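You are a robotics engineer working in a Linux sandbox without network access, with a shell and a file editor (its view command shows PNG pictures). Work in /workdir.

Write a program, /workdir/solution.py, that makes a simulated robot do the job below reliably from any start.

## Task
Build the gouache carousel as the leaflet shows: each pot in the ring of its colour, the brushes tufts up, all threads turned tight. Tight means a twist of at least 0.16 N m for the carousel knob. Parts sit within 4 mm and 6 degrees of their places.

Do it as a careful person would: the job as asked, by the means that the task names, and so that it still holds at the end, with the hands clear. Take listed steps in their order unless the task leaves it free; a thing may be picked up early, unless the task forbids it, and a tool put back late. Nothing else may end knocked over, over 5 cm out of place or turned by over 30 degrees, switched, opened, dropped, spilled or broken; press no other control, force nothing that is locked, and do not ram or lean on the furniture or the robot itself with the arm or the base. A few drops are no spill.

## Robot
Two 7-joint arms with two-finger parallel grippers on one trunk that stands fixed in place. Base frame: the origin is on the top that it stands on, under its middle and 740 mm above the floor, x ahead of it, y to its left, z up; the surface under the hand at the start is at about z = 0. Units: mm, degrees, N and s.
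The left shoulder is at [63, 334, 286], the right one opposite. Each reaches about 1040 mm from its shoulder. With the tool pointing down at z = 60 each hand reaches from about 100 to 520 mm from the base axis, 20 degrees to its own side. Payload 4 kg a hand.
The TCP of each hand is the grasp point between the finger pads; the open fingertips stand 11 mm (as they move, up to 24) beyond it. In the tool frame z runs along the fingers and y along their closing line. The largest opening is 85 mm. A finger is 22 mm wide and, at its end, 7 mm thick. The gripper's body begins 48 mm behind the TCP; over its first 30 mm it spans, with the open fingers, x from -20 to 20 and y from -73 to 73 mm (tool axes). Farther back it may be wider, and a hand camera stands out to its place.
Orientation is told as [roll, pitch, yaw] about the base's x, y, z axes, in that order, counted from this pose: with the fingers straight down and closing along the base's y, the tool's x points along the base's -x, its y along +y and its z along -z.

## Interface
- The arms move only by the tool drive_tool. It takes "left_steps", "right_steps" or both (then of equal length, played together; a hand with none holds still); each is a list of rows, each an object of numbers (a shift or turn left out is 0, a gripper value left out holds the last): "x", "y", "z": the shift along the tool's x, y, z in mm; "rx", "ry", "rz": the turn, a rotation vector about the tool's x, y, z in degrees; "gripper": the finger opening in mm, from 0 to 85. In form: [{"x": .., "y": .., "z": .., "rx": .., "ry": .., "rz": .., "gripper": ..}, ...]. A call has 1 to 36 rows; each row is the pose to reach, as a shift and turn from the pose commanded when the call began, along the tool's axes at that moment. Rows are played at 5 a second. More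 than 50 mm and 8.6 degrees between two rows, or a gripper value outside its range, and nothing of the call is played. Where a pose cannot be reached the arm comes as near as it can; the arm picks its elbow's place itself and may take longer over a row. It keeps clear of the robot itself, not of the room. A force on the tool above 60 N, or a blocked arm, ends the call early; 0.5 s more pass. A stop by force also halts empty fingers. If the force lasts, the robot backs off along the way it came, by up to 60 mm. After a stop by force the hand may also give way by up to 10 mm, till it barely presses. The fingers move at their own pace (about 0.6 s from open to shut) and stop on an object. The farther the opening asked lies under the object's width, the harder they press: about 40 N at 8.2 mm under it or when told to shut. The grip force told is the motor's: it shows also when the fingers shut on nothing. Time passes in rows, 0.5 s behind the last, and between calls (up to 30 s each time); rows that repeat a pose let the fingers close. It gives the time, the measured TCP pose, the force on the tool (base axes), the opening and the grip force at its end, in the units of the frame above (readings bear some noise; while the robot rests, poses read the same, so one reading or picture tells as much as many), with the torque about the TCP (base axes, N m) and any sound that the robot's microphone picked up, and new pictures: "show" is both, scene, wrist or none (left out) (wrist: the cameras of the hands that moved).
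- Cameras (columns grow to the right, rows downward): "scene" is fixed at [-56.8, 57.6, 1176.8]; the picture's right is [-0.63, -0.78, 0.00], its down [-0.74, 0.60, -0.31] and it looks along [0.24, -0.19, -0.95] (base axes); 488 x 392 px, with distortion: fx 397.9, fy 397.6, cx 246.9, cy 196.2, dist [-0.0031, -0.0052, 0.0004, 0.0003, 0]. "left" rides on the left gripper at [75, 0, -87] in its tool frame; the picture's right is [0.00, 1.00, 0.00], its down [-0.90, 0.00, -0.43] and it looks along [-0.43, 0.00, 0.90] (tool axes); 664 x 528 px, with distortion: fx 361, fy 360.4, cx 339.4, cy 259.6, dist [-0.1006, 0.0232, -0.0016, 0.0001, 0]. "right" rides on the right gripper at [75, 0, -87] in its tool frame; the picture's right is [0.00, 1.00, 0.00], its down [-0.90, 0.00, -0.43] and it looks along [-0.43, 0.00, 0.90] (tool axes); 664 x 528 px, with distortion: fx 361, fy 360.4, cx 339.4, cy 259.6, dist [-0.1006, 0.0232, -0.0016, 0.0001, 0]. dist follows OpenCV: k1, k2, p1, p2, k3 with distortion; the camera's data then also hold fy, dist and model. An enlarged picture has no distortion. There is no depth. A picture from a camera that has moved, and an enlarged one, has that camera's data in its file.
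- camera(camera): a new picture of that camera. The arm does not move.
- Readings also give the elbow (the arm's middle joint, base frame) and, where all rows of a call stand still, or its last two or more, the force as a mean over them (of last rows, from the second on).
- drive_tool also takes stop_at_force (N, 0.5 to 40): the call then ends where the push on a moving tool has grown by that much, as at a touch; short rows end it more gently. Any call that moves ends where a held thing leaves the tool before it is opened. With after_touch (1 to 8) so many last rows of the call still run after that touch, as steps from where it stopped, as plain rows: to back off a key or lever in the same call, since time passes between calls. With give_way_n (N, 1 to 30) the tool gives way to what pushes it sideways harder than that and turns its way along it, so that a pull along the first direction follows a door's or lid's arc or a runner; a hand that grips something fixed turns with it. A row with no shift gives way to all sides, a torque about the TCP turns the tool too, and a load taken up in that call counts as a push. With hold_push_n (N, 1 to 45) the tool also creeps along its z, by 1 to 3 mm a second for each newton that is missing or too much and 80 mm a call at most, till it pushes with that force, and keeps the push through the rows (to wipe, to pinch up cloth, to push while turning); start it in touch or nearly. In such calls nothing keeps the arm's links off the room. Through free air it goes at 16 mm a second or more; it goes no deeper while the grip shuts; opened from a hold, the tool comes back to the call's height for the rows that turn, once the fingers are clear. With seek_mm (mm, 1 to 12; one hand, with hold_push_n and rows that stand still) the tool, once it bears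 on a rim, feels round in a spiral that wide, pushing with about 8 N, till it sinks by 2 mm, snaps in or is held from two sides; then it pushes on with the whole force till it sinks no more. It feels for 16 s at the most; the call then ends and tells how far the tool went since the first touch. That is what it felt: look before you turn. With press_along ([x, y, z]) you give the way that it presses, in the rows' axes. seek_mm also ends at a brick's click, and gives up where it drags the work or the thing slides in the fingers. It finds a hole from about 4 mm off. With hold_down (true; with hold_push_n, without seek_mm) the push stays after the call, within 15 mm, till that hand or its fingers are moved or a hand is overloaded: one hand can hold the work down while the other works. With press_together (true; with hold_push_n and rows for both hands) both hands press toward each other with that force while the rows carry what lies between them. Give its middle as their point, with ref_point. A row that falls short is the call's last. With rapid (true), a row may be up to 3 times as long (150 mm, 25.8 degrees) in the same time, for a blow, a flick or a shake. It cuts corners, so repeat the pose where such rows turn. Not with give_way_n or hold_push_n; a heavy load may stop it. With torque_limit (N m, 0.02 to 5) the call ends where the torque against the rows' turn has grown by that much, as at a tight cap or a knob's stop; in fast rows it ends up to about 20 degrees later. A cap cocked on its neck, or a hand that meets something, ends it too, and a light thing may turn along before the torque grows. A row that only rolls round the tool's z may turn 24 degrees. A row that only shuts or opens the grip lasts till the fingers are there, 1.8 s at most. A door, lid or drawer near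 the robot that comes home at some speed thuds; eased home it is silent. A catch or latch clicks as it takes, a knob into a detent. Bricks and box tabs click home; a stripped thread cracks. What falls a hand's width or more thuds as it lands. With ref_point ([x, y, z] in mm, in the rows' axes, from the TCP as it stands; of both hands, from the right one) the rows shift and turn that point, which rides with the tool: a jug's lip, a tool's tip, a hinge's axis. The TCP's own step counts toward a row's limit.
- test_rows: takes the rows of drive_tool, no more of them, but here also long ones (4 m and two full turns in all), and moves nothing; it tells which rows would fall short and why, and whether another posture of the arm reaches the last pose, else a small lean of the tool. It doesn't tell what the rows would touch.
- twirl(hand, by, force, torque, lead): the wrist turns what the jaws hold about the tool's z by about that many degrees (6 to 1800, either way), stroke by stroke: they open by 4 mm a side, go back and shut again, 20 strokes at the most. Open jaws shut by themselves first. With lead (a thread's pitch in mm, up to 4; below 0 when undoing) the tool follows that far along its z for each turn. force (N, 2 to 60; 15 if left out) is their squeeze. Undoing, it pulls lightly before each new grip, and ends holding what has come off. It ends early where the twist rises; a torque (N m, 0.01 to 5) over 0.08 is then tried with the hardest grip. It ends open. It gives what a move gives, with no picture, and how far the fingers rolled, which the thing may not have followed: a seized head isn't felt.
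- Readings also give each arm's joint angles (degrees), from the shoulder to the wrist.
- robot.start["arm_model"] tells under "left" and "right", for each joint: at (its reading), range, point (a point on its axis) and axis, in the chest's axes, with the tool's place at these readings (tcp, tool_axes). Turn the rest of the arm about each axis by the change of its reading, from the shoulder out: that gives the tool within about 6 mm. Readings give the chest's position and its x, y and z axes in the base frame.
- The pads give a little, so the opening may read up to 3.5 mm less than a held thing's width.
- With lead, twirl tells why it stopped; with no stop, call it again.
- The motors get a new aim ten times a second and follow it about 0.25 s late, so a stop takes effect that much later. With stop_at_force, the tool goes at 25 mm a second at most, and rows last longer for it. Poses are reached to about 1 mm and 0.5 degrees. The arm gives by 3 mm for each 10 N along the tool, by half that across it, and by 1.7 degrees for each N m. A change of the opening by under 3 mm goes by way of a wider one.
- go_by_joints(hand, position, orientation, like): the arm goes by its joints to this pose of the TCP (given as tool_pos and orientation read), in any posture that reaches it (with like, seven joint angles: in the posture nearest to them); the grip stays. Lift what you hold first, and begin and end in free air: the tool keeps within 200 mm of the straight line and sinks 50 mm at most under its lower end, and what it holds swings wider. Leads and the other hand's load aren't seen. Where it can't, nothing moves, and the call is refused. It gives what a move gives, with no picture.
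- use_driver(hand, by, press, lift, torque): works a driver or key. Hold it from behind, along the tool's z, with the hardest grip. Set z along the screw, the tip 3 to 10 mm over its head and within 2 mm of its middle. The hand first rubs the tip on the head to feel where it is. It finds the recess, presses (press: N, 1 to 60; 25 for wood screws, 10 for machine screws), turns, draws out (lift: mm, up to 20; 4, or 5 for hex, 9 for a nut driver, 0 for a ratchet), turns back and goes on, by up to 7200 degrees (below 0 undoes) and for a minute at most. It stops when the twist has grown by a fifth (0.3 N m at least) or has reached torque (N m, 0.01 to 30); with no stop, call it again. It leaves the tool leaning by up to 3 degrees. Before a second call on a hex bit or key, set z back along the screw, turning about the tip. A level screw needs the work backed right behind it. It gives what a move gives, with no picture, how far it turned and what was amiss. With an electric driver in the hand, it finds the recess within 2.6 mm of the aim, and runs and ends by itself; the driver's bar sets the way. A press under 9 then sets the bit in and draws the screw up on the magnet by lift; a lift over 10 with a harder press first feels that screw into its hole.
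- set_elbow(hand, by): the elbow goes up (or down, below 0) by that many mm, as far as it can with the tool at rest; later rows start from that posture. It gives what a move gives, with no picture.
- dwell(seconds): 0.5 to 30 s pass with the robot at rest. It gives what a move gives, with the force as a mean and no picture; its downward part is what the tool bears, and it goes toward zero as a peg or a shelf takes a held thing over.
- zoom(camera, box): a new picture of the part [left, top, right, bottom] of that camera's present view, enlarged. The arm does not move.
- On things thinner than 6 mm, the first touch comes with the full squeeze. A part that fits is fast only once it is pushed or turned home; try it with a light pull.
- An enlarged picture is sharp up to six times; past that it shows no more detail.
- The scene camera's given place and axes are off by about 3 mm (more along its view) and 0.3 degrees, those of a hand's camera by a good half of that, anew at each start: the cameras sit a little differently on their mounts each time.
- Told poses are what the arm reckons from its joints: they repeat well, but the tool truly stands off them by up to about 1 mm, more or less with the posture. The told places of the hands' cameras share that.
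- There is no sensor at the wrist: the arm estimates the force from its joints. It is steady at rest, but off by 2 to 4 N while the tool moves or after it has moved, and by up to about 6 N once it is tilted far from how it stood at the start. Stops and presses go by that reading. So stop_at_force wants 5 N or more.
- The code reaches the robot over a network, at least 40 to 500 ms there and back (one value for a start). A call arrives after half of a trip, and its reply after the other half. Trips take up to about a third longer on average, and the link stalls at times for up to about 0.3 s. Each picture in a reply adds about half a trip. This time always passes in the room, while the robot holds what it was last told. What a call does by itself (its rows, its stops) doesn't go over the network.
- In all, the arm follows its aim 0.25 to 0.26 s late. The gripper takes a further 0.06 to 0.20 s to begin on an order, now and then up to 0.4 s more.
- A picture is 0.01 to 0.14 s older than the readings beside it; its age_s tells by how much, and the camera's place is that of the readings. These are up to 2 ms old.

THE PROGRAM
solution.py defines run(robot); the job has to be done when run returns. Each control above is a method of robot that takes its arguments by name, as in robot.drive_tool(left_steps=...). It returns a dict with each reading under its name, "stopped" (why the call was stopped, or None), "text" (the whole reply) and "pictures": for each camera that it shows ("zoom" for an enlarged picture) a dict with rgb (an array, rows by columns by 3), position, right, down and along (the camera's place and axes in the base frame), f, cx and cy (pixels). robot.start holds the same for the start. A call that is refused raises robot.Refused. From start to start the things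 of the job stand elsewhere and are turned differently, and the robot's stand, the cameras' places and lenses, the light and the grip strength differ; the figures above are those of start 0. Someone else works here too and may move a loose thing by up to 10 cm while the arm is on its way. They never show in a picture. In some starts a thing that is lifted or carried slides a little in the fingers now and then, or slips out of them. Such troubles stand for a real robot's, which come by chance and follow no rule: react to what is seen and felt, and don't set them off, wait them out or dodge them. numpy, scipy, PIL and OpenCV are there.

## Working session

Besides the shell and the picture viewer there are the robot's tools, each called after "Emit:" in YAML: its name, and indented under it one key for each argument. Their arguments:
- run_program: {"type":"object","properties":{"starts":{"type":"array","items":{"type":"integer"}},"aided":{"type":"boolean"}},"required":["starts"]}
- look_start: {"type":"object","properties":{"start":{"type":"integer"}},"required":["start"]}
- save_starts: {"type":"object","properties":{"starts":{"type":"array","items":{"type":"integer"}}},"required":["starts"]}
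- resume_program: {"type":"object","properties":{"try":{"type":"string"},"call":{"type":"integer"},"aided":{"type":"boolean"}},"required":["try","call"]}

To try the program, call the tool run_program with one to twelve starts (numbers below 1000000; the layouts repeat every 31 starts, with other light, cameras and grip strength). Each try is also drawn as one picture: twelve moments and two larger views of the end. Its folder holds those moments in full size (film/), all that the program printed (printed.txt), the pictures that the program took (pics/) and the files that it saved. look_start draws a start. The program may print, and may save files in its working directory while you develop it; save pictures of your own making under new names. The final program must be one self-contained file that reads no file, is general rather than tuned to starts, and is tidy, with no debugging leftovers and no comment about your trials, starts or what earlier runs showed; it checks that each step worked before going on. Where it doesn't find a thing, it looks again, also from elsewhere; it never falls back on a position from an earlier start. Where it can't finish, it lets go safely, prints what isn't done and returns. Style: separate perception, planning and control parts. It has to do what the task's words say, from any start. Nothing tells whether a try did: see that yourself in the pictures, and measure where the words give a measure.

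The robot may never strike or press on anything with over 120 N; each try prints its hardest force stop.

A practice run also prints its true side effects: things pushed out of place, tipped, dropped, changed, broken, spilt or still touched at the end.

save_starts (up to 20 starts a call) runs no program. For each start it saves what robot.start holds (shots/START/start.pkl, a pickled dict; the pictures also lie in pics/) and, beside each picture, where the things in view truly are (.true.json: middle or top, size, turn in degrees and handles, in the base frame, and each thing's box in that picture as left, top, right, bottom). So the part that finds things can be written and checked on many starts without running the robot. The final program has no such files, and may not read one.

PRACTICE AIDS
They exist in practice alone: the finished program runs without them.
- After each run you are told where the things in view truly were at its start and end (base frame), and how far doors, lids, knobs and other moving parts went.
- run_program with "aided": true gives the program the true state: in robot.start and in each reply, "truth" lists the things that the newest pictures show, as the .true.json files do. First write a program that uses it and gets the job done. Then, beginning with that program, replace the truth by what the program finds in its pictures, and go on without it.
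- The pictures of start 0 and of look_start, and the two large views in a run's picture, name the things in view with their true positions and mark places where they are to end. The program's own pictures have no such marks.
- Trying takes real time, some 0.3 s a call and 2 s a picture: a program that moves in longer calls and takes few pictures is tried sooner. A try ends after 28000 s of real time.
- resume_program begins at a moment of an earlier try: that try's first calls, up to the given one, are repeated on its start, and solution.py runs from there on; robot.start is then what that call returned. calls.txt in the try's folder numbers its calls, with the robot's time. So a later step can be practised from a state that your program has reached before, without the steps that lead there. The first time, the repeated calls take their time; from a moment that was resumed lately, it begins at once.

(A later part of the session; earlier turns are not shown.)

Emit:
run_program:
  starts: [1,3,4,10,12,21,26,29]
  aided: true

```text
start 1: the program crashed; ended at 11 s after 4 calls; force stops 0; side effects: none; picture: runs/008_start1/film.png
truly, at the start (base frame, mm): bearing ring middle [119.0, -125.0, 5.0], turned 27.0 degrees; paint wheel middle [506.0, 201.0, 25.0], turned 101.0 degrees; small lemon gouache pot middle [326.0, -353.0, 20.0], turned 109.0 degrees; small gold gouache pot middle [262.0, -332.0, 20.0], turned 107.0 degrees; small orange gouache pot middle [472.0, -154.0, 20.0], turned -11.0 degrees; small scarlet gouache pot middle [339.0, -548.0, 20.0], turned 51.0 degrees; small rose gouache pot middle [329.0, -233.0, 20.0], turned -151.0 degrees; small violet gouache pot middle [126.0, -485.0, 20.0], turned -4.0 degrees; small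 cobalt gouache pot middle [201.0, -513.0, 20.0], turned -94.0 degrees; small turquoise gouache pot middle [315.0, -459.0, 20.0], turned -4.0 degrees; small green gouache pot middle [159.0, -409.0, 20.0], turned -107.0 degrees; small umber gouache pot middle [166.0, -229.0, 20.0], turned 135.0 degrees; small black gouache pot middle [452.0, -211.0, 20.0], turned -180.0 degrees; small white gouache pot middle [255.0, -263.0, 20.0], turned -48.0 degrees; rinsing cup middle [493.0, -16.0, 20.0], turned -78.0 degrees; rinsing cup middle [497.0, -449.0, 20.0], turned -5.0 degrees
truly, at the end (base frame, mm): bearing ring middle [119.0, -125.0, 5.0], turned 27.0 degrees; paint wheel middle [506.0, 201.0, 25.0], turned 101.0 degrees; small lemon gouache pot middle [326.0, -353.0, 20.0], turned 109.0 degrees; small gold gouache pot middle [262.0, -332.0, 20.0], turned 107.0 degrees; small orange gouache pot middle [472.0, -154.0, 20.0], turned -11.0 degrees; small scarlet gouache pot middle [339.0, -548.0, 20.0], turned 51.0 degrees; small rose gouache pot middle [329.0, -233.0, 20.0], turned -151.0 degrees; small violet gouache pot middle [126.0, -485.0, 20.0], turned -4.0 degrees; small cobalt gouache pot middle [201.0, -513.0, 20.0], turned -94.0 degrees; small turquoise gouache pot middle [315.0, -459.0, 20.0], turned -4.0 degrees; small green gouache pot middle [159.0, -409.0, 20.0], turned -107.0 degrees; small umber gouache pot middle [166.0, -229.0, 20.0], turned 135.0 degrees; small black gouache pot middle [452.0, -211.0, 20.0], turned -180.0 degrees; small white gouache pot middle [255.0, -263.0, 20.0], turned -48.0 degrees; rinsing cup middle [493.0, -16.0, 20.0], turned -78.0 degrees; rinsing cup middle [497.0, -449.0, 20.0], turned -5.0 degrees
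left [-5. 10.  0. 88. -0. 90. -0.] 27.0 None [-2.1  9.8  3.8 88.2 -0.7 90.2  0.9] [398.4 358.7 350. ]
Traceback (most recent call last):
  File "solution.py", line 560, in run
    go(L,5,340,350,-8); snap(L)
                        ~~~~^^^
  File "solution.py", line 558, in snap
    r=h.call('camera',camera=h.side); shots.append(dict(side=h.side,pic=r['pictures'][h.side],q=[L.joints,R.joints],pose=(h.pose.p,h.pose.R),truth=r.get('truth')))
  File "solution.py", line 515, in call
    self.read(reply)
    ~~~~~~~~~^^^^^^^
  File "solution.py", line 503, in read
    axes = Rotation.from_euler("xyz", reply[f"{self.side}_orientation"], degrees=True).as_matrix()
                                      ~~~~~^^^^^^^^^^^^^^^^^^^^^^^^^^^^
KeyError: 'left_orientation'

start 3: the program crashed; ended at 10 s after 4 calls; force stops 0; side effects: none; picture: runs/008_start3/film.png
truly, at the start (base frame, mm): bearing ring middle [184.0, -38.0, 5.0], turned 161.0 degrees; paint wheel middle [480.0, 136.0, 25.0], turned 123.0 degrees; small lemon gouache pot middle [380.0, -416.0, 20.0], turned 76.0 degrees; small gold gouache pot middle [280.0, -431.0, 20.0], turned 117.0 degrees; small orange gouache pot middle [271.0, -591.0, 20.0], turned 178.0 degrees; small scarlet gouache pot middle [157.0, -417.0, 20.0], turned -52.0 degrees; small cobalt gouache pot middle [393.0, -211.0, 20.0], turned 179.0 degrees; small turquoise gouache pot middle [216.0, -282.0, 20.0], turned -33.0 degrees; small green gouache pot middle [284.0, -287.0, 20.0], turned 175.0 degrees; small umber gouache pot middle [158.0, -110.0, 20.0], turned 82.0 degrees; small black gouache pot middle [10.0, -198.0, 20.0], turned -16.0 degrees; small white gouache pot middle [149.0, -303.0, 20.0],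 turned -10.0 degrees; rinsing cup middle [450.0, -592.0, 20.0], turned -93.0 degrees; rinsing cup middle [333.0, -347.0, 20.0], turned 9.0 degrees; gouache brush middle [71.0, 143.0, 16.0], turned 12.0 degrees; gouache brush middle [108.0, 151.0, 16.0], turned 12.0 degrees
truly, at the end (base frame, mm): bearing ring middle [184.0, -38.0, 5.0], turned 161.0 degrees; paint wheel middle [480.0, 136.0, 25.0], turned 123.0 degrees; small lemon gouache pot middle [380.0, -416.0, 20.0], turned 76.0 degrees; small gold gouache pot middle [280.0, -431.0, 20.0], turned 117.0 degrees; small orange gouache pot middle [271.0, -591.0, 20.0], turned 178.0 degrees; small scarlet gouache pot middle [157.0, -417.0, 20.0], turned -52.0 degrees; small cobalt gouache pot middle [393.0, -211.0, 20.0], turned 179.0 degrees; small turquoise gouache pot middle [216.0, -282.0, 20.0], turned -33.0 degrees; small green gouache pot middle [284.0, -287.0, 20.0], turned 175.0 degrees; small umber gouache pot middle [158.0, -110.0, 20.0], turned 82.0 degrees; small black gouache pot middle [10.0, -198.0, 20.0], turned -16.0 degrees; small white gouache pot middle [149.0, -303.0, 20.0], turned -10.0 degrees; rinsing cup middle [450.0, -592.0, 20.0], turned -93.0 degrees; rinsing cup middle [333.0, -347.0, 20.0], turned 9.0 degrees; gouache brush middle [71.0, 143.0, 16.0], turned 12.0 degrees; gouache brush middle [108.0, 151.0, 16.0], turned 12.0 degrees
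left [-5. 10.  0. 88. -0. 90. -0.] 27.0 None [-4.1  9.8  1.1 88.2 -0.2 89.9  0.4] [399.1 358.1 350. ]
Traceback (most recent call last):
  File "solution.py", line 560, in run
    go(L,5,340,350,-8); snap(L)
                        ~~~~^^^
  File "solution.py", line 558, in snap
    r=h.call('camera',camera=h.side); shots.append(dict(side=h.side,pic=r['pictures'][h.side],q=[L.joints,R.joints],pose=(h.pose.p,h.pose.R),truth=r.get('truth')))
  File "solution.py", line 515, in call
    self.read(reply)
    ~~~~~~~~~^^^^^^^
  File "solution.py", line 503, in read
    axes = Rotation.from_euler("xyz", reply[f"{self.side}_orientation"], degrees=True).as_matrix()
                                      ~~~~~^^^^^^^^^^^^^^^^^^^^^^^^^^^^
KeyError: 'left_orientation'

start 4: the program crashed; ended at 11 s after 4 calls; force stops 0; side effects: none; picture: runs/008_start4/film.png
truly, at the start (base frame, mm): bearing ring middle [194.0, 252.0, 5.0], turned 129.0 degrees; paint wheel middle [535.0, 564.0, 25.0], turned -103.0 degrees; small lemon gouache pot middle [329.0, -37.0, 20.0], turned 85.0 degrees; small gold gouache pot middle [484.0, -128.0, 20.0], turned 17.0 degrees; small orange gouache pot middle [468.0, 9.0, 20.0], turned 10.0 degrees; small scarlet gouache pot middle [379.0, 27.0, 20.0], turned 30.0 degrees; small rose gouache pot middle [94.0, -87.0, 20.0], turned 172.0 degrees; small violet gouache pot middle [175.0, -200.0, 20.0], turned -24.0 degrees; small cobalt gouache pot middle [384.0, -137.0, 20.0], turned -140.0 degrees; small turquoise gouache pot middle [155.0, -296.0, 20.0], turned 27.0 degrees; small green gouache pot middle [160.0, 89.0, 20.0], turned 177.0 degrees; small umber gouache pot middle [247.0, -44.0, 20.0], turned -80.0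 degrees; small black gouache pot middle [469.0, 85.0, 20.0], turned -99.0 degrees; small white gouache pot middle [261.0, -132.0, 20.0], turned -96.0 degrees; rinsing cup middle [472.0, 272.0, 20.0], turned 159.0 degrees; rinsing cup middle [384.0, -278.0, 20.0], turned 150.0 degrees
truly, at the end (base frame, mm): bearing ring middle [194.0, 252.0, 5.0], turned 129.0 degrees; paint wheel middle [535.0, 564.0, 25.0], turned -103.0 degrees; small lemon gouache pot middle [329.0, -37.0, 20.0], turned 85.0 degrees; small gold gouache pot middle [484.0, -128.0, 20.0], turned 17.0 degrees; small orange gouache pot middle [468.0, 9.0, 20.0], turned 10.0 degrees; small scarlet gouache pot middle [379.0, 27.0, 20.0], turned 30.0 degrees; small rose gouache pot middle [94.0, -87.0, 20.0], turned 172.0 degrees; small violet gouache pot middle [175.0, -200.0, 20.0], turned -24.0 degrees; small cobalt gouache pot middle [384.0, -137.0, 20.0], turned -140.0 degrees; small turquoise gouache pot middle [155.0, -296.0, 20.0], turned 27.0 degrees; small green gouache pot middle [160.0, 89.0, 20.0], turned 177.0 degrees; small umber gouache pot middle [247.0, -44.0, 20.0], turned -80.0 degrees; small black gouache pot middle [469.0, 85.0, 20.0], turned -99.0 degrees; small white gouache pot middle [261.0, -132.0, 20.0], turned -96.0 degrees; rinsing cup middle [472.0, 272.0, 20.0], turned 159.0 degrees; rinsing cup middle [384.0, -278.0, 20.0], turned 150.0 degrees
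left [-5. 10.  0. 88. -0. 90. -0.] 27.0 None [-2.7  9.7  2.8 88.4 -0.4 89.9  0.2] [398.2 358.5 349.7]
Traceback (most recent call last):
  File "solution.py", line 560, in run
    go(L,5,340,350,-8); snap(L)
                        ~~~~^^^
  File "solution.py", line 558, in snap
    r=h.call('camera',camera=h.side); shots.append(dict(side=h.side,pic=r['pictures'][h.side],q=[L.joints,R.joints],pose=(h.pose.p,h.pose.R),truth=r.get('truth')))
  File "solution.py", line 515, in call
    self.read(reply)
    ~~~~~~~~~^^^^^^^
  File "solution.py", line 503, in read
    axes = Rotation.from_euler("xyz", reply[f"{self.side}_orientation"], degrees=True).as_matrix()
                                      ~~~~~^^^^^^^^^^^^^^^^^^^^^^^^^^^^
KeyError: 'left_orientation'

start 10: the program crashed; ended at 12 s after 4 calls; force stops 0; side effects: none; picture: runs/008_start10/film.png
truly, at the start (base frame, mm): bearing ring middle [118.0, 114.0, 5.0], turned -138.0 degrees; paint wheel middle [519.0, 301.0, 25.0], turned -62.0 degrees; small lemon gouache pot middle [371.0, -264.0, 20.0], turned 4.0 degrees; small gold gouache pot middle [59.0, -131.0, 20.0], turned -17.0 degrees; small orange gouache pot middle [459.0, -254.0, 20.0], turned 18.0 degrees; small scarlet gouache pot middle [233.0, 108.0, 20.0], turned 100.0 degrees; small rose gouache pot middle [172.0, -235.0, 20.0], turned 168.0 degrees; small cobalt gouache pot middle [458.0, -27.0, 20.0], turned -87.0 degrees; small turquoise gouache pot middle [397.0, -505.0, 20.0], turned 115.0 degrees; small green gouache pot middle [336.0, -442.0, 20.0], turned 161.0 degrees; small umber gouache pot middle [309.0, -142.0, 20.0], turned -35.0 degrees; small black gouache pot middle [146.0, -108.0, 20.0], turned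 -134.0 degrees; small white gouache pot middle [265.0, -432.0, 20.0], turned 84.0 degrees; rinsing cup middle [232.0, -305.0, 20.0], turned 7.0 degrees; rinsing cup middle [198.0, -37.0, 20.0], turned 159.0 degrees; gouache brush middle [180.0, 312.0, 16.0], turned 20.0 degrees
truly, at the end (base frame, mm): bearing ring middle [118.0, 114.0, 5.0], turned -138.0 degrees; paint wheel middle [519.0, 301.0, 25.0], turned -62.0 degrees; small lemon gouache pot middle [371.0, -264.0, 20.0], turned 4.0 degrees; small gold gouache pot middle [59.0, -131.0, 20.0], turned -17.0 degrees; small orange gouache pot middle [459.0, -254.0, 20.0], turned 18.0 degrees; small scarlet gouache pot middle [233.0, 108.0, 20.0], turned 100.0 degrees; small rose gouache pot middle [172.0, -235.0, 20.0], turned 168.0 degrees; small cobalt gouache pot middle [458.0, -27.0, 20.0], turned -87.0 degrees; small turquoise gouache pot middle [397.0, -505.0, 20.0], turned 115.0 degrees; small green gouache pot middle [336.0, -442.0, 20.0], turned 161.0 degrees; small umber gouache pot middle [309.0, -142.0, 20.0], turned -35.0 degrees; small black gouache pot middle [146.0, -108.0, 20.0], turned -134.0 degrees; small white gouache pot middle [265.0, -432.0, 20.0], turned 84.0 degrees; rinsing cup middle [232.0, -305.0, 20.0], turned 7.0 degrees; rinsing cup middle [198.0, -37.0, 20.0], turned 159.0 degrees; gouache brush middle [180.0, 312.0, 16.0], turned 20.0 degrees
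left [-5. 10.  0. 88.  0. 90. -0.] 27.0 None [-3.9  9.9  1.5 88.2 -0.2 90.   0.1] [399.  358.6 349.8]
Traceback (most recent call last):
  File "solution.py", line 560, in run
    go(L,5,340,350,-8); snap(L)
                        ~~~~^^^
  File "solution.py", line 558, in snap
    r=h.call('camera',camera=h.side); shots.append(dict(side=h.side,pic=r['pictures'][h.side],q=[L.joints,R.joints],pose=(h.pose.p,h.pose.R),truth=r.get('truth')))
  File "solution.py", line 515, in call
    self.read(reply)
    ~~~~~~~~~^^^^^^^
  File "solution.py", line 503, in read
    axes = Rotation.from_euler("xyz", reply[f"{self.side}_orientation"], degrees=True).as_matrix()
                                      ~~~~~^^^^^^^^^^^^^^^^^^^^^^^^^^^^
KeyError: 'left_orientation'

start 12: the program crashed; ended at 12 s after 4 calls; force stops 0; side effects: none; picture: runs/008_start12/film.png
truly, at the start (base frame, mm): bearing ring middle [192.0, 143.0, 5.0], turned 16.0 degrees; paint wheel middle [451.0, 264.0, 25.0], turned 174.0 degrees; small lemon gouache pot middle [464.0, -444.0, 20.0], turned -73.0 degrees; small gold gouache pot middle [131.0, -264.0, 20.0], turned -168.0 degrees; small orange gouache pot middle [479.0, -72.0, 20.0], turned -145.0 degrees; small scarlet gouache pot middle [23.0, -228.0, 20.0], turned -121.0 degrees; small rose gouache pot middle [72.0, -112.0, 20.0], turned 77.0 degrees; small violet gouache pot middle [316.0, -191.0, 20.0], turned -120.0 degrees; small cobalt gouache pot middle [349.0, -399.0, 20.0], turned 116.0 degrees; small turquoise gouache pot middle [461.0, -194.0, 20.0], turned 146.0 degrees; small green gouache pot middle [238.0, -271.0, 20.0], turned 144.0 degrees; small umber gouache pot middle [148.0, -180.0, 20.0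], turned -180.0 degrees; small black gouache pot middle [152.0, -61.0, 20.0], turned -50.0 degrees; small white gouache pot middle [247.0, -369.0, 20.0], turned 49.0 degrees; rinsing cup middle [313.0, -289.0, 20.0], turned 58.0 degrees; rinsing cup middle [485.0, -363.0, 20.0], turned 73.0 degrees
truly, at the end (base frame, mm): bearing ring middle [192.0, 143.0, 5.0], turned 16.0 degrees; paint wheel middle [451.0, 264.0, 25.0], turned 174.0 degrees; small lemon gouache pot middle [464.0, -444.0, 20.0], turned -73.0 degrees; small gold gouache pot middle [131.0, -264.0, 20.0], turned -168.0 degrees; small orange gouache pot middle [479.0, -72.0, 20.0], turned -145.0 degrees; small scarlet gouache pot middle [23.0, -228.0, 20.0], turned -121.0 degrees; small rose gouache pot middle [72.0, -112.0, 20.0], turned 77.0 degrees; small violet gouache pot middle [316.0, -191.0, 20.0], turned -120.0 degrees; small cobalt gouache pot middle [349.0, -399.0, 20.0], turned 116.0 degrees; small turquoise gouache pot middle [461.0, -194.0, 20.0], turned 146.0 degrees; small green gouache pot middle [238.0, -271.0, 20.0], turned 144.0 degrees; small umber gouache pot middle [148.0, -180.0, 20.0], turned -180.0 degrees; small black gouache pot middle [152.0, -61.0, 20.0], turned -50.0 degrees; small white gouache pot middle [247.0, -369.0, 20.0], turned 49.0 degrees; rinsing cup middle [313.0, -289.0, 20.0], turned 58.0 degrees; rinsing cup middle [485.0, -363.0, 20.0], turned 73.0 degrees
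left [-5. 10.  0. 88.  0. 90. -0.] 27.0 None [-7.4  9.9 -2.8 88.1  0.3 90.  -0.2] [398.8 358.6 350.1]
Traceback (most recent call last):
  File "solution.py", line 560, in run
    go(L,5,340,350,-8); snap(L)
                        ~~~~^^^
  File "solution.py", line 558, in snap
    r=h.call('camera',camera=h.side); shots.append(dict(side=h.side,pic=r['pictures'][h.side],q=[L.joints,R.joints],pose=(h.pose.p,h.pose.R),truth=r.get('truth')))
  File "solution.py", line 515, in call
    self.read(reply)
    ~~~~~~~~~^^^^^^^
  File "solution.py", line 503, in read
    axes = Rotation.from_euler("xyz", reply[f"{self.side}_orientation"], degrees=True).as_matrix()
                                      ~~~~~^^^^^^^^^^^^^^^^^^^^^^^^^^^^
KeyError: 'left_orientation'

start 21: the program crashed; ended at 11 s after 4 calls; force stops 0; side effects: none; picture: runs/008_start21/film.png
truly, at the start (base frame, mm): bearing ring middle [27.0, 178.0, 5.0], turned -110.0 degrees; paint wheel middle [522.0, 396.0, 25.0], turned -6.0 degrees; small lemon gouache pot middle [111.0, -199.0, 20.0], turned 102.0 degrees; small gold gouache pot middle [291.0, -166.0, 20.0], turned 58.0 degrees; small orange gouache pot middle [218.0, 11.0, 20.0], turned 38.0 degrees; small scarlet gouache pot middle [483.0, -84.0, 20.0], turned -92.0 degrees; small rose gouache pot middle [386.0, -406.0, 20.0], turned 82.0 degrees; small violet gouache pot middle [109.0, 55.0, 20.0], turned 149.0 degrees; small cobalt gouache pot middle [524.0, -372.0, 20.0], turned 148.0 degrees; small turquoise gouache pot middle [148.0, -103.0, 20.0], turned -104.0 degrees; small green gouache pot middle [377.0, -154.0, 20.0], turned -19.0 degrees; small umber gouache pot middle [461.0, 125.0, 20.0], turned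 67.0 degrees; small black gouache pot middle [410.0, -84.0, 20.0], turned 54.0 degrees; small white gouache pot middle [348.0, -92.0, 20.0], turned 172.0 degrees; rinsing cup middle [261.0, -92.0, 20.0], turned -11.0 degrees; rinsing cup middle [352.0, -251.0, 20.0], turned 106.0 degrees
truly, at the end (base frame, mm): bearing ring middle [27.0, 178.0, 5.0], turned -110.0 degrees; paint wheel middle [522.0, 396.0, 25.0], turned -6.0 degrees; small lemon gouache pot middle [111.0, -199.0, 20.0], turned 102.0 degrees; small gold gouache pot middle [291.0, -166.0, 20.0], turned 58.0 degrees; small orange gouache pot middle [218.0, 11.0, 20.0], turned 38.0 degrees; small scarlet gouache pot middle [483.0, -84.0, 20.0], turned -92.0 degrees; small rose gouache pot middle [386.0, -406.0, 20.0], turned 82.0 degrees; small violet gouache pot middle [109.0, 55.0, 20.0], turned 149.0 degrees; small cobalt gouache pot middle [524.0, -372.0, 20.0], turned 148.0 degrees; small turquoise gouache pot middle [148.0, -103.0, 20.0], turned -104.0 degrees; small green gouache pot middle [377.0, -154.0, 20.0], turned -19.0 degrees; small umber gouache pot middle [461.0, 125.0, 20.0], turned 67.0 degrees; small black gouache pot middle [410.0, -84.0, 20.0], turned 54.0 degrees; small white gouache pot middle [348.0, -92.0, 20.0], turned 172.0 degrees; rinsing cup middle [261.0, -92.0, 20.0], turned -11.0 degrees; rinsing cup middle [352.0, -251.0, 20.0], turned 106.0 degrees
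left [-5. 10.  0. 88. -0. 90. -0.] 27.0 None [-6.   9.9 -1.2 88.2  0.3 90.   0. ] [398.3 358.7 349.6]
Traceback (most recent call last):
  File "solution.py", line 560, in run
    go(L,5,340,350,-8); snap(L)
                        ~~~~^^^
  File "solution.py", line 558, in snap
    r=h.call('camera',camera=h.side); shots.append(dict(side=h.side,pic=r['pictures'][h.side],q=[L.joints,R.joints],pose=(h.pose.p,h.pose.R),truth=r.get('truth')))
  File "solution.py", line 515, in call
    self.read(reply)
    ~~~~~~~~~^^^^^^^
  File "solution.py", line 503, in read
    axes = Rotation.from_euler("xyz", reply[f"{self.side}_orientation"], degrees=True).as_matrix()
                                      ~~~~~^^^^^^^^^^^^^^^^^^^^^^^^^^^^
KeyError: 'left_orientation'

start 26: the program crashed; ended at 11 s after 4 calls; force stops 0; side effects: none; picture: runs/008_start26/film.png
truly, at the start (base frame, mm): bearing ring middle [168.0, 321.0, 5.0], turned 46.0 degrees; paint wheel middle [486.0, 557.0, 25.0], turned 28.0 degrees; small lemon gouache pot middle [390.0, 45.0, 20.0], turned -17.0 degrees; small gold gouache pot middle [288.0, 11.0, 20.0], turned -92.0 degrees; small orange gouache pot middle [452.0, -172.0, 20.0], turned 18.0 degrees; small scarlet gouache pot middle [146.0, 157.0, 20.0], turned 89.0 degrees; small rose gouache pot middle [55.0, -118.0, 20.0], turned 99.0 degrees; small violet gouache pot middle [451.0, 237.0, 20.0], turned 63.0 degrees; small cobalt gouache pot middle [360.0, -14.0, 20.0], turned 21.0 degrees; small turquoise gouache pot middle [319.0, -93.0, 20.0], turned 144.0 degrees; small green gouache pot middle [221.0, -170.0, 20.0], turned 8.0 degrees; small umber gouache pot middle [382.0, -276.0, 20.0], turned -49.0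 degrees; small black gouache pot middle [84.0, 113.0, 20.0], turned -34.0 degrees; small white gouache pot middle [363.0, -182.0, 20.0], turned 53.0 degrees; rinsing cup middle [462.0, 147.0, 20.0], turned 69.0 degrees; rinsing cup middle [184.0, 0.0, 20.0], turned 33.0 degrees
truly, at the end (base frame, mm): bearing ring middle [168.0, 321.0, 5.0], turned 46.0 degrees; paint wheel middle [486.0, 557.0, 25.0], turned 28.0 degrees; small lemon gouache pot middle [390.0, 45.0, 20.0], turned -17.0 degrees; small gold gouache pot middle [288.0, 11.0, 20.0], turned -92.0 degrees; small orange gouache pot middle [452.0, -172.0, 20.0], turned 18.0 degrees; small scarlet gouache pot middle [146.0, 157.0, 20.0], turned 89.0 degrees; small rose gouache pot middle [55.0, -118.0, 20.0], turned 99.0 degrees; small violet gouache pot middle [451.0, 237.0, 20.0], turned 63.0 degrees; small cobalt gouache pot middle [360.0, -14.0, 20.0], turned 21.0 degrees; small turquoise gouache pot middle [319.0, -93.0, 20.0], turned 144.0 degrees; small green gouache pot middle [221.0, -170.0, 20.0], turned 8.0 degrees; small umber gouache pot middle [382.0, -276.0, 20.0], turned -49.0 degrees; small black gouache pot middle [84.0, 113.0, 20.0], turned -34.0 degrees; small white gouache pot middle [363.0, -182.0, 20.0], turned 53.0 degrees; rinsing cup middle [462.0, 147.0, 20.0], turned 69.0 degrees; rinsing cup middle [184.0, 0.0, 20.0], turned 33.0 degrees
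left [-5. 10.  0. 88. -0. 90. -0.] 27.0 None [-4.3  9.6  0.7 88.4  0.1 89.7 -0.2] [399.  358.1 349.7]
Traceback (most recent call last):
  File "solution.py", line 560, in run
    go(L,5,340,350,-8); snap(L)
                        ~~~~^^^
  File "solution.py", line 558, in snap
    r=h.call('camera',camera=h.side); shots.append(dict(side=h.side,pic=r['pictures'][h.side],q=[L.joints,R.joints],pose=(h.pose.p,h.pose.R),truth=r.get('truth')))
  File "solution.py", line 515, in call
    self.read(reply)
    ~~~~~~~~~^^^^^^^
  File "solution.py", line 503, in read
    axes = Rotation.from_euler("xyz", reply[f"{self.side}_orientation"], degrees=True).as_matrix()
                                      ~~~~~^^^^^^^^^^^^^^^^^^^^^^^^^^^^
KeyError: 'left_orientation'

start 29: the program crashed; ended at 11 s after 4 calls; force stops 0; side effects: none; picture: runs/008_start29/film.png
truly, at the start (base frame, mm): bearing ring middle [460.0, 162.0, 5.0], turned 61.0 degrees; paint wheel middle [489.0, 547.0, 25.0], turned -119.0 degrees; small lemon gouache pot middle [292.0, -65.0, 20.0], turned -13.0 degrees; small gold gouache pot middle [383.0, 71.0, 20.0], turned -6.0 degrees; small orange gouache pot middle [470.0, -212.0, 20.0], turned 46.0 degrees; small scarlet gouache pot middle [340.0, -252.0, 20.0], turned -35.0 degrees; small rose gouache pot middle [325.0, 33.0, 20.0], turned -62.0 degrees; small violet gouache pot middle [412.0, 8.0, 20.0], turned 25.0 degrees; small cobalt gouache pot middle [485.0, -67.0, 20.0], turned 48.0 degrees; small turquoise gouache pot middle [428.0, -66.0, 20.0], turned -92.0 degrees; small green gouache pot middle [227.0, -50.0, 20.0], turned 111.0 degrees; small umber gouache pot middle [242.0, 25.0, 20.0], turned 35.0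 degrees; small black gouache pot middle [61.0, 151.0, 20.0], turned -142.0 degrees; small white gouache pot middle [132.0, -33.0, 20.0], turned -79.0 degrees; rinsing cup middle [539.0, -237.0, 20.0], turned 21.0 degrees; rinsing cup middle [384.0, -139.0, 20.0], turned 54.0 degrees
truly, at the end (base frame, mm): bearing ring middle [460.0, 162.0, 5.0], turned 61.0 degrees; paint wheel middle [489.0, 547.0, 25.0], turned -119.0 degrees; small lemon gouache pot middle [292.0, -65.0, 20.0], turned -13.0 degrees; small gold gouache pot middle [383.0, 71.0, 20.0], turned -6.0 degrees; small orange gouache pot middle [470.0, -212.0, 20.0], turned 46.0 degrees; small scarlet gouache pot middle [340.0, -252.0, 20.0], turned -35.0 degrees; small rose gouache pot middle [325.0, 33.0, 20.0], turned -62.0 degrees; small violet gouache pot middle [412.0, 8.0, 20.0], turned 25.0 degrees; small cobalt gouache pot middle [485.0, -67.0, 20.0], turned 48.0 degrees; small turquoise gouache pot middle [428.0, -66.0, 20.0], turned -92.0 degrees; small green gouache pot middle [227.0, -50.0, 20.0], turned 111.0 degrees; small umber gouache pot middle [242.0, 25.0, 20.0], turned 35.0 degrees; small black gouache pot middle [61.0, 151.0, 20.0], turned -142.0 degrees; small white gouache pot middle [132.0, -33.0, 20.0], turned -79.0 degrees; rinsing cup middle [539.0, -237.0, 20.0], turned 21.0 degrees; rinsing cup middle [384.0, -139.0, 20.0], turned 54.0 degrees
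left [-5. 10.  0. 88.  0. 90.  0.] 27.0 None [-4.   9.6  1.4 88.4 -0.3 89.7  0.3] [398.8 358.7 350.2]
Traceback (most recent call last):
  File "solution.py", line 560, in run
    go(L,5,340,350,-8); snap(L)
                        ~~~~^^^
  File "solution.py", line 558, in snap
    r=h.call('camera',camera=h.side); shots.append(dict(side=h.side,pic=r['pictures'][h.side],q=[L.joints,R.joints],pose=(h.pose.p,h.pose.R),truth=r.get('truth')))
  File "solution.py", line 515, in call
    self.read(reply)
    ~~~~~~~~~^^^^^^^
  File "solution.py", line 503, in read
    axes = Rotation.from_euler("xyz", reply[f"{self.side}_orientation"], degrees=True).as_matrix()
                                      ~~~~~^^^^^^^^^^^^^^^^^^^^^^^^^^^^
KeyError: 'left_orientation'
```

```bash
cd /workdir; ls runs; cat runs/*_start26/printed.txt | cut -c1-200
```

```text
002_start1
004_start0
005_start0
006_start0
007_start0
008_start1
008_start10
008_start12
008_start21
008_start26
008_start29
008_start3
008_start4
left [-5. 10.  0. 88. -0. 90. -0.] 27.0 None [-4.3  9.6  0.7 88.4  0.1 89.7 -0.2] [399.  358.1 349.7]
Traceback (most recent call last):
  File "solution.py", line 560, in run
    go(L,5,340,350,-8); snap(L)
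                        ~~~~^^^
  File "solution.py", line 558, in snap
    r=h.call('camera',camera=h.side); shots.append(dict(side=h.side,pic=r['pictures'][h.side],q=[L.joints,R.joints],pose=(h.pose.p,h.pose.R),truth=r.get('truth')))
  File "solution.py", line 515, in call
    self.read(reply)
    ~~~~~~~~~^^^^^^^
  File "solution.py", line 503, in read
    axes = Rotation.from_euler("xyz", reply[f"{self.side}_orientation"], degrees=True).as_matrix()
                                      ~~~~~^^^^^^^^^^^^^^^^^^^^^^^^^^^^
KeyError: 'left_orientation'
```

```bash
cd /workdir && ls -la . src dev runs | head -100 && cat src/1_model.py
```

```text
.:
total 68
drwxr-xr-x  9 agent agent  4096 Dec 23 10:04 .
drwxr-xr-x 22 root  root   4096 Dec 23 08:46 ..
drwxr-xr-x  2 agent agent  4096 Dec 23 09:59 dev
drwxr-xr-x  2 agent agent  4096 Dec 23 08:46 pics
drwxr-xr-x 15 agent agent  4096 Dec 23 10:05 runs
drwxr-xr-x 33 agent agent  4096 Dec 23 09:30 shots
-rw-r--r--  1 agent agent 26122 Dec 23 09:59 solution.py
drwxr-xr-x  2 agent agent  4096 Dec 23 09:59 src
drwxr-xr-x  3 agent agent  4096 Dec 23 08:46 start0
drwxr-xr-x  2 agent agent  4096 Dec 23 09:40 view

dev:
total 56
drwxr-xr-x 2 agent agent 4096 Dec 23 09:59 .
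drwxr-xr-x 9 agent agent 4096 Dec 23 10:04 ..
-rw-r--r-- 1 agent agent 5312 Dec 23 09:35 base.py
-rw-r--r-- 1 agent agent  203 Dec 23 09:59 build.py
-rw-r--r-- 1 agent agent 3063 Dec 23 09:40 bundle.py
-rw-r--r-- 1 agent agent  196 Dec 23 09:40 corr0.pkl
-rw-r--r-- 1 agent agent  188 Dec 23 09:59 fake.py
-rw-r--r-- 1 agent agent 3231 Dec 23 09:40 geo.py
-rw-r--r-- 1 agent agent 1432 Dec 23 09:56 hand.py
-rw-r--r-- 1 agent agent  679 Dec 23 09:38 m.py
-rw-r--r-- 1 agent agent  957 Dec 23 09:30 sheet.py
-rw-r--r-- 1 agent agent 1184 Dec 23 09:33 stats.py
-rw-r--r-- 1 agent agent 1056 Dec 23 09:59 survey0.py

runs:
total 60
drwxr-xr-x 15 agent agent 4096 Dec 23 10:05 .
drwxr-xr-x  9 agent agent 4096 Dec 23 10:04 ..
drwxr-xr-x  3 agent agent 4096 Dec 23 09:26 002_start1
drwxr-xr-x  4 agent agent 4096 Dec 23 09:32 004_start0
drwxr-xr-x  4 agent agent 4096 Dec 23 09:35 005_start0
drwxr-xr-x  4 agent agent 4096 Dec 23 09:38 006_start0
drwxr-xr-x  4 agent agent 4096 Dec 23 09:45 007_start0
drwxr-xr-x  4 agent agent 4096 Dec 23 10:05 008_start1
drwxr-xr-x  4 agent agent 4096 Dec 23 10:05 008_start10
drwxr-xr-x  4 agent agent 4096 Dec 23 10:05 008_start12
drwxr-xr-x  4 agent agent 4096 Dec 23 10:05 008_start21
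drwxr-xr-x  4 agent agent 4096 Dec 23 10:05 008_start26
drwxr-xr-x  4 agent agent 4096 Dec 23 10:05 008_start29
drwxr-xr-x  4 agent agent 4096 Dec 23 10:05 008_start3
drwxr-xr-x  4 agent agent 4096 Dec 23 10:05 008_start4

src:
total 36
drwxr-xr-x 2 agent agent  4096 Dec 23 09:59 .
drwxr-xr-x 9 agent agent  4096 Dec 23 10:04 ..
-rw-r--r-- 1 agent agent  8045 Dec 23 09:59 1_model.py
-rw-r--r-- 1 agent agent 14106 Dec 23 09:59 3_planning.py
-rw-r--r-- 1 agent agent  2909 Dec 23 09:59 4_control.py
"""Builds the gouache carousel with two arms.

Parts of this file: model (what the parts and the robot look like), perception
(pictures to poses), planning (grasps, views and paths), control (moving a hand)
and the job itself. Lengths are in mm and angles in degrees unless a name says
otherwise.
"""
import itertools
import math

import cv2
import numpy as np
from scipy.optimize import linear_sum_assignment
from scipy.spatial.transform import Rotation

# =============================================================================
# Model
# =============================================================================

UP = np.array([0.0, 0.0, 1.0])


class Trouble(Exception):
    """A step did not work out; it may be tried again after a new look."""


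class Slipped(Trouble):
    """The held thing has left the fingers."""


class NoWay(Trouble):
    """No free pose or path was found."""


def unit(v):
    v = np.asarray(v, float)
    return v / np.maximum(np.linalg.norm(v, axis=-1, keepdims=True), 1e-9)


def heading(angle):
    a = np.radians(angle)
    return np.stack([np.cos(a), np.sin(a), np.zeros_like(a)], -1)


def azimuth(v):
    return np.degrees(np.arctan2(v[..., 1], v[..., 0]))


def angle_between(a, b):
    return np.degrees(np.arccos(np.clip((unit(a) * unit(b)).sum(-1), -1, 1)))


def turn(axis, angle):
    """Rotation matrices about one axis, for one angle or for an array of them."""
    x, y, z = unit(axis)
    k = np.array([[0, -z, y], [z, 0, -x], [-y, x, 0]])
    a = np.radians(np.asarray(angle, float))[..., None, None]
    return np.eye(3) + np.sin(a) * k + (1 - np.cos(a)) * (k @ k)


def swing(a, b):
    """The least rotation that takes direction a to direction b."""
    axis = np.cross(a, b)
    if np.linalg.norm(axis) < 1e-9:
        axis = np.cross(a, [0.8, 0.6, 0.0])
    return turn(axis, angle_between(a, b))


class Pose:
    """A place and three axes (the columns of R); both may be stacks of poses."""

    def __init__(self, p, R=None):
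        self.p = np.array(p, float)
        self.R = np.eye(3) if R is None else np.array(R, float)

    def __matmul__(self, other):
        return Pose(self.p + (self.R @ other.p[..., None])[..., 0], self.R @ other.R)

    def __getitem__(self, index):
        return Pose(self.p[index], self.R[index])

    def inverse(self):
        back = np.swapaxes(self.R, -1, -2)
        return Pose(-(back @ self.p[..., None])[..., 0], back)

    def apply(self, points):
        points = np.asarray(points, float)
        if points.ndim == 1:
            return self.p + self.R @ points
        return self.p[..., None, :] + points @ np.swapaxes(self.R, -1, -2)

    def shifted(self, by):
        return Pose(self.p + by, self.R)

    def raised(self, by):
        return self.shifted(by * UP)

    @property
    def axis(self):
        return self.R[..., 2]


def tool_axes(yaw, tilt=0.0):
    """Fingers down with the camera towards yaw, then the tips leant to the camera's side."""
    return turn(UP, yaw) @ np.diag([1.0, -1.0, -1.0]) @ turn([0, 1, 0], tilt)


# The parts. Each has its origin in the middle of its foot and z along its axis.
POT_RADIUS, POT_HEIGHT = 17.0, 40.0
CUP_RADIUS, CUP_HEIGHT = 21.0, 40.0
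KNOB_RADIUS, KNOB_HEIGHT = 19.0, 36.0
BEARING_RADIUS, BEARING_HEIGHT = 27.0, 10.0
BASE_RADIUS, BASE_HEIGHT, SPINDLE_SHOULDER, SPINDLE_TOP = 75.0, 12.0, 73.0, 86.0
WHEEL_RADIUS, WHEEL_FLOOR, HUB_RADIUS, HUB_HEIGHT = 130.0, 6.0, 20.0, 50.0
WHEEL_LEVEL = BASE_HEIGHT + BEARING_HEIGHT
BRUSH_RADIUS, BRUSH_HANDLE, BRUSH_LENGTH, BRUSH_ON_RACK = 4.5, 126.0, 178.0, 16.0
LEAFLET_WIDTH, LEAFLET_DEPTH, LEAFLET_HEIGHT = 425.0, 144.0, 268.0
TABLE_LENGTH = 1200.0

# The wheel's seats in its own frame: middle, outer radius and height of the rim.
RING_COLOURS = ("scarlet", "orange", "gold", "lemon", "white", "black",
                "umber", "green", "turquoise", "cobalt", "violet", "rose")
SEATS = {colour: (106.0 * heading(30.0 * i), 21.5, 19.0) for i, colour in enumerate(RING_COLOURS)}
SEATS.update({f"cup ring {i}": (52.0 * heading(a), 25.5, 16.0) for i, a in enumerate((215.0, 325.0))})
SEATS.update({f"tube {i}": (58.0 * heading(a), 9.0, 42.0) for i, a in enumerate((50.0, 90.0, 130.0))})
CUP_SEATS = [name for name in SEATS if name.startswith("cup")]
TUBES = [name for name in SEATS if name.startswith("tube")]
POT_ORDER = ("scarlet", "orange", "gold", "lemon", "turquoise", "cobalt",
             "violet", "rose", "white", "black", "umber", "green")

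# Solids as cylinders along the part's z: (x, y, radius, from, to).
SOLIDS = {
    "pot": [(0, 0, POT_RADIUS, 0, POT_HEIGHT)],
    "cup": [(0, 0, CUP_RADIUS, 0, CUP_HEIGHT)],
    "knob": [(0, 0, KNOB_RADIUS, 0, KNOB_HEIGHT)],
    "bearing": [(0, 0, BEARING_RADIUS, 0, BEARING_HEIGHT)],
    "base": [(0, 0, BASE_RADIUS, 0, BASE_HEIGHT), (0, 0, 6.0, 0, SPINDLE_TOP)],
    "wheel": [(0, 0, WHEEL_RADIUS, 0, WHEEL_FLOOR), (0, 0, HUB_RADIUS, 0, HUB_HEIGHT)]
    + [(at[0], at[1], radius, 0, rim) for at, radius, rim in SEATS.values()],
    "brush": [(0, 0, BRUSH_RADIUS, 0, BRUSH_LENGTH)],
    "rack": [(x, y, 8.0, 0, 19.0) for x in (17.0, 117.0) for y in range(-48, 49, 8)]
    + [(67.0, 0, 66.0, 0, 4.0)],
}


class Thing:
    """One part: where it is (None while unknown) and, once built in, its seat."""

    def __init__(self, kind, name):
        self.kind, self.name = kind, name
        self.pose = None
        self.seat = None

    @property
    def radius(self):
        return SOLIDS[self.kind][0][2]

    @property
    def height(self):
        return max(solid[4] for solid in SOLIDS[self.kind])

    @property
    def middle(self):
        return self.pose.apply([0, 0, self.height / 2])

    @property
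    def upright(self):
        return self.pose.axis[2] > 0.94

    def balls(self):
        """Balls (x, y, z, radius) in the part's frame that together stand for it."""
        out = []
        for x, y, radius, low, high in SOLIDS[self.kind]:
            size = min(radius, (high - low) / 2, 8.0)
            count = max(1, min(24, int((radius - size) * 2 * math.pi / 12)))
            for z in np.linspace(low + size, high - size, max(1, int((high - low) / 12))):
                for offset in (radius - size) * heading(np.arange(count) * 360.0 / count):
                    out.append((x + offset[0], y + offset[1], z, size))
        return np.array(out)


# The hand, in the tool's frame.
CAMERA_AT = np.array([75.0, 0.0, -87.0])
CAMERA_SLANT = 25.5
FULL_OPENING = 85.0


def finger_reach(opening):
    """How far the fingertips stand beyond the TCP at this opening."""
    return math.sqrt(57.15 ** 2 - (opening / 2 - 5.2) ** 2) - 32.3


def hand_balls(opening):
    """Balls (x, y, z, radius) that together stand for the hand at this opening."""
    tip, half = finger_reach(opening), opening / 2
    out = []
    for side in (-1, 1):
        out += [(x, side * (half + 3.5), tip - z, 3.5)
                for x in (-7.5, 0, 7.5) for z in (3.5, 10, 17, 25, 34)]
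        out += [(x, side * (half + y), tip - 1.5, 1.5) for x in (-9.5, 9.5) for y in (1.5, 5.5)]
        out += [(x, side * (half + 10), tip - z, 4.2) for x in (-4, 4) for z in (10, 17, 25, 34)]
        knuckle = np.array([half + 27, tip - 51])
        crank = np.array([56.5 + opening * 0.085, -62 - opening * 0.26])
        for x in (-7, 7):
            out += [(x, side * (half + y), tip - 47, 8) for y in (9, 19)]
            out += [(x, side * y, z, 8) for y, z in np.linspace(knuckle, crank, 5)]
        for y, z in np.linspace([half + 9, tip - 53], [13, -72], 3):
            out += [(x, side * y, z, 7.5) for x in (-12, 12)]
        out += [(0, side * 8, -67, 20), (0, side * 24, -82, 20)]
        out += [(x, side * 14, -53, 6) for x in (-14, 14)]
        out += [(-42, side * 7, z, 15) for z in (-94, -108)]
        out += [(82, side * 4, -98, 20), (60, side * 28, -150, 21)]
    out += [(50, 0, -114, 10), (60, 0, -150, 21)]
    out += [(x, y, -108, 12) for x, y, _ in 27 * heading(np.arange(8) * 45.0)]
    out += [(0, 0, -z, 40) for z in range(135, 290, 30)]
    return np.array(out, float)
```

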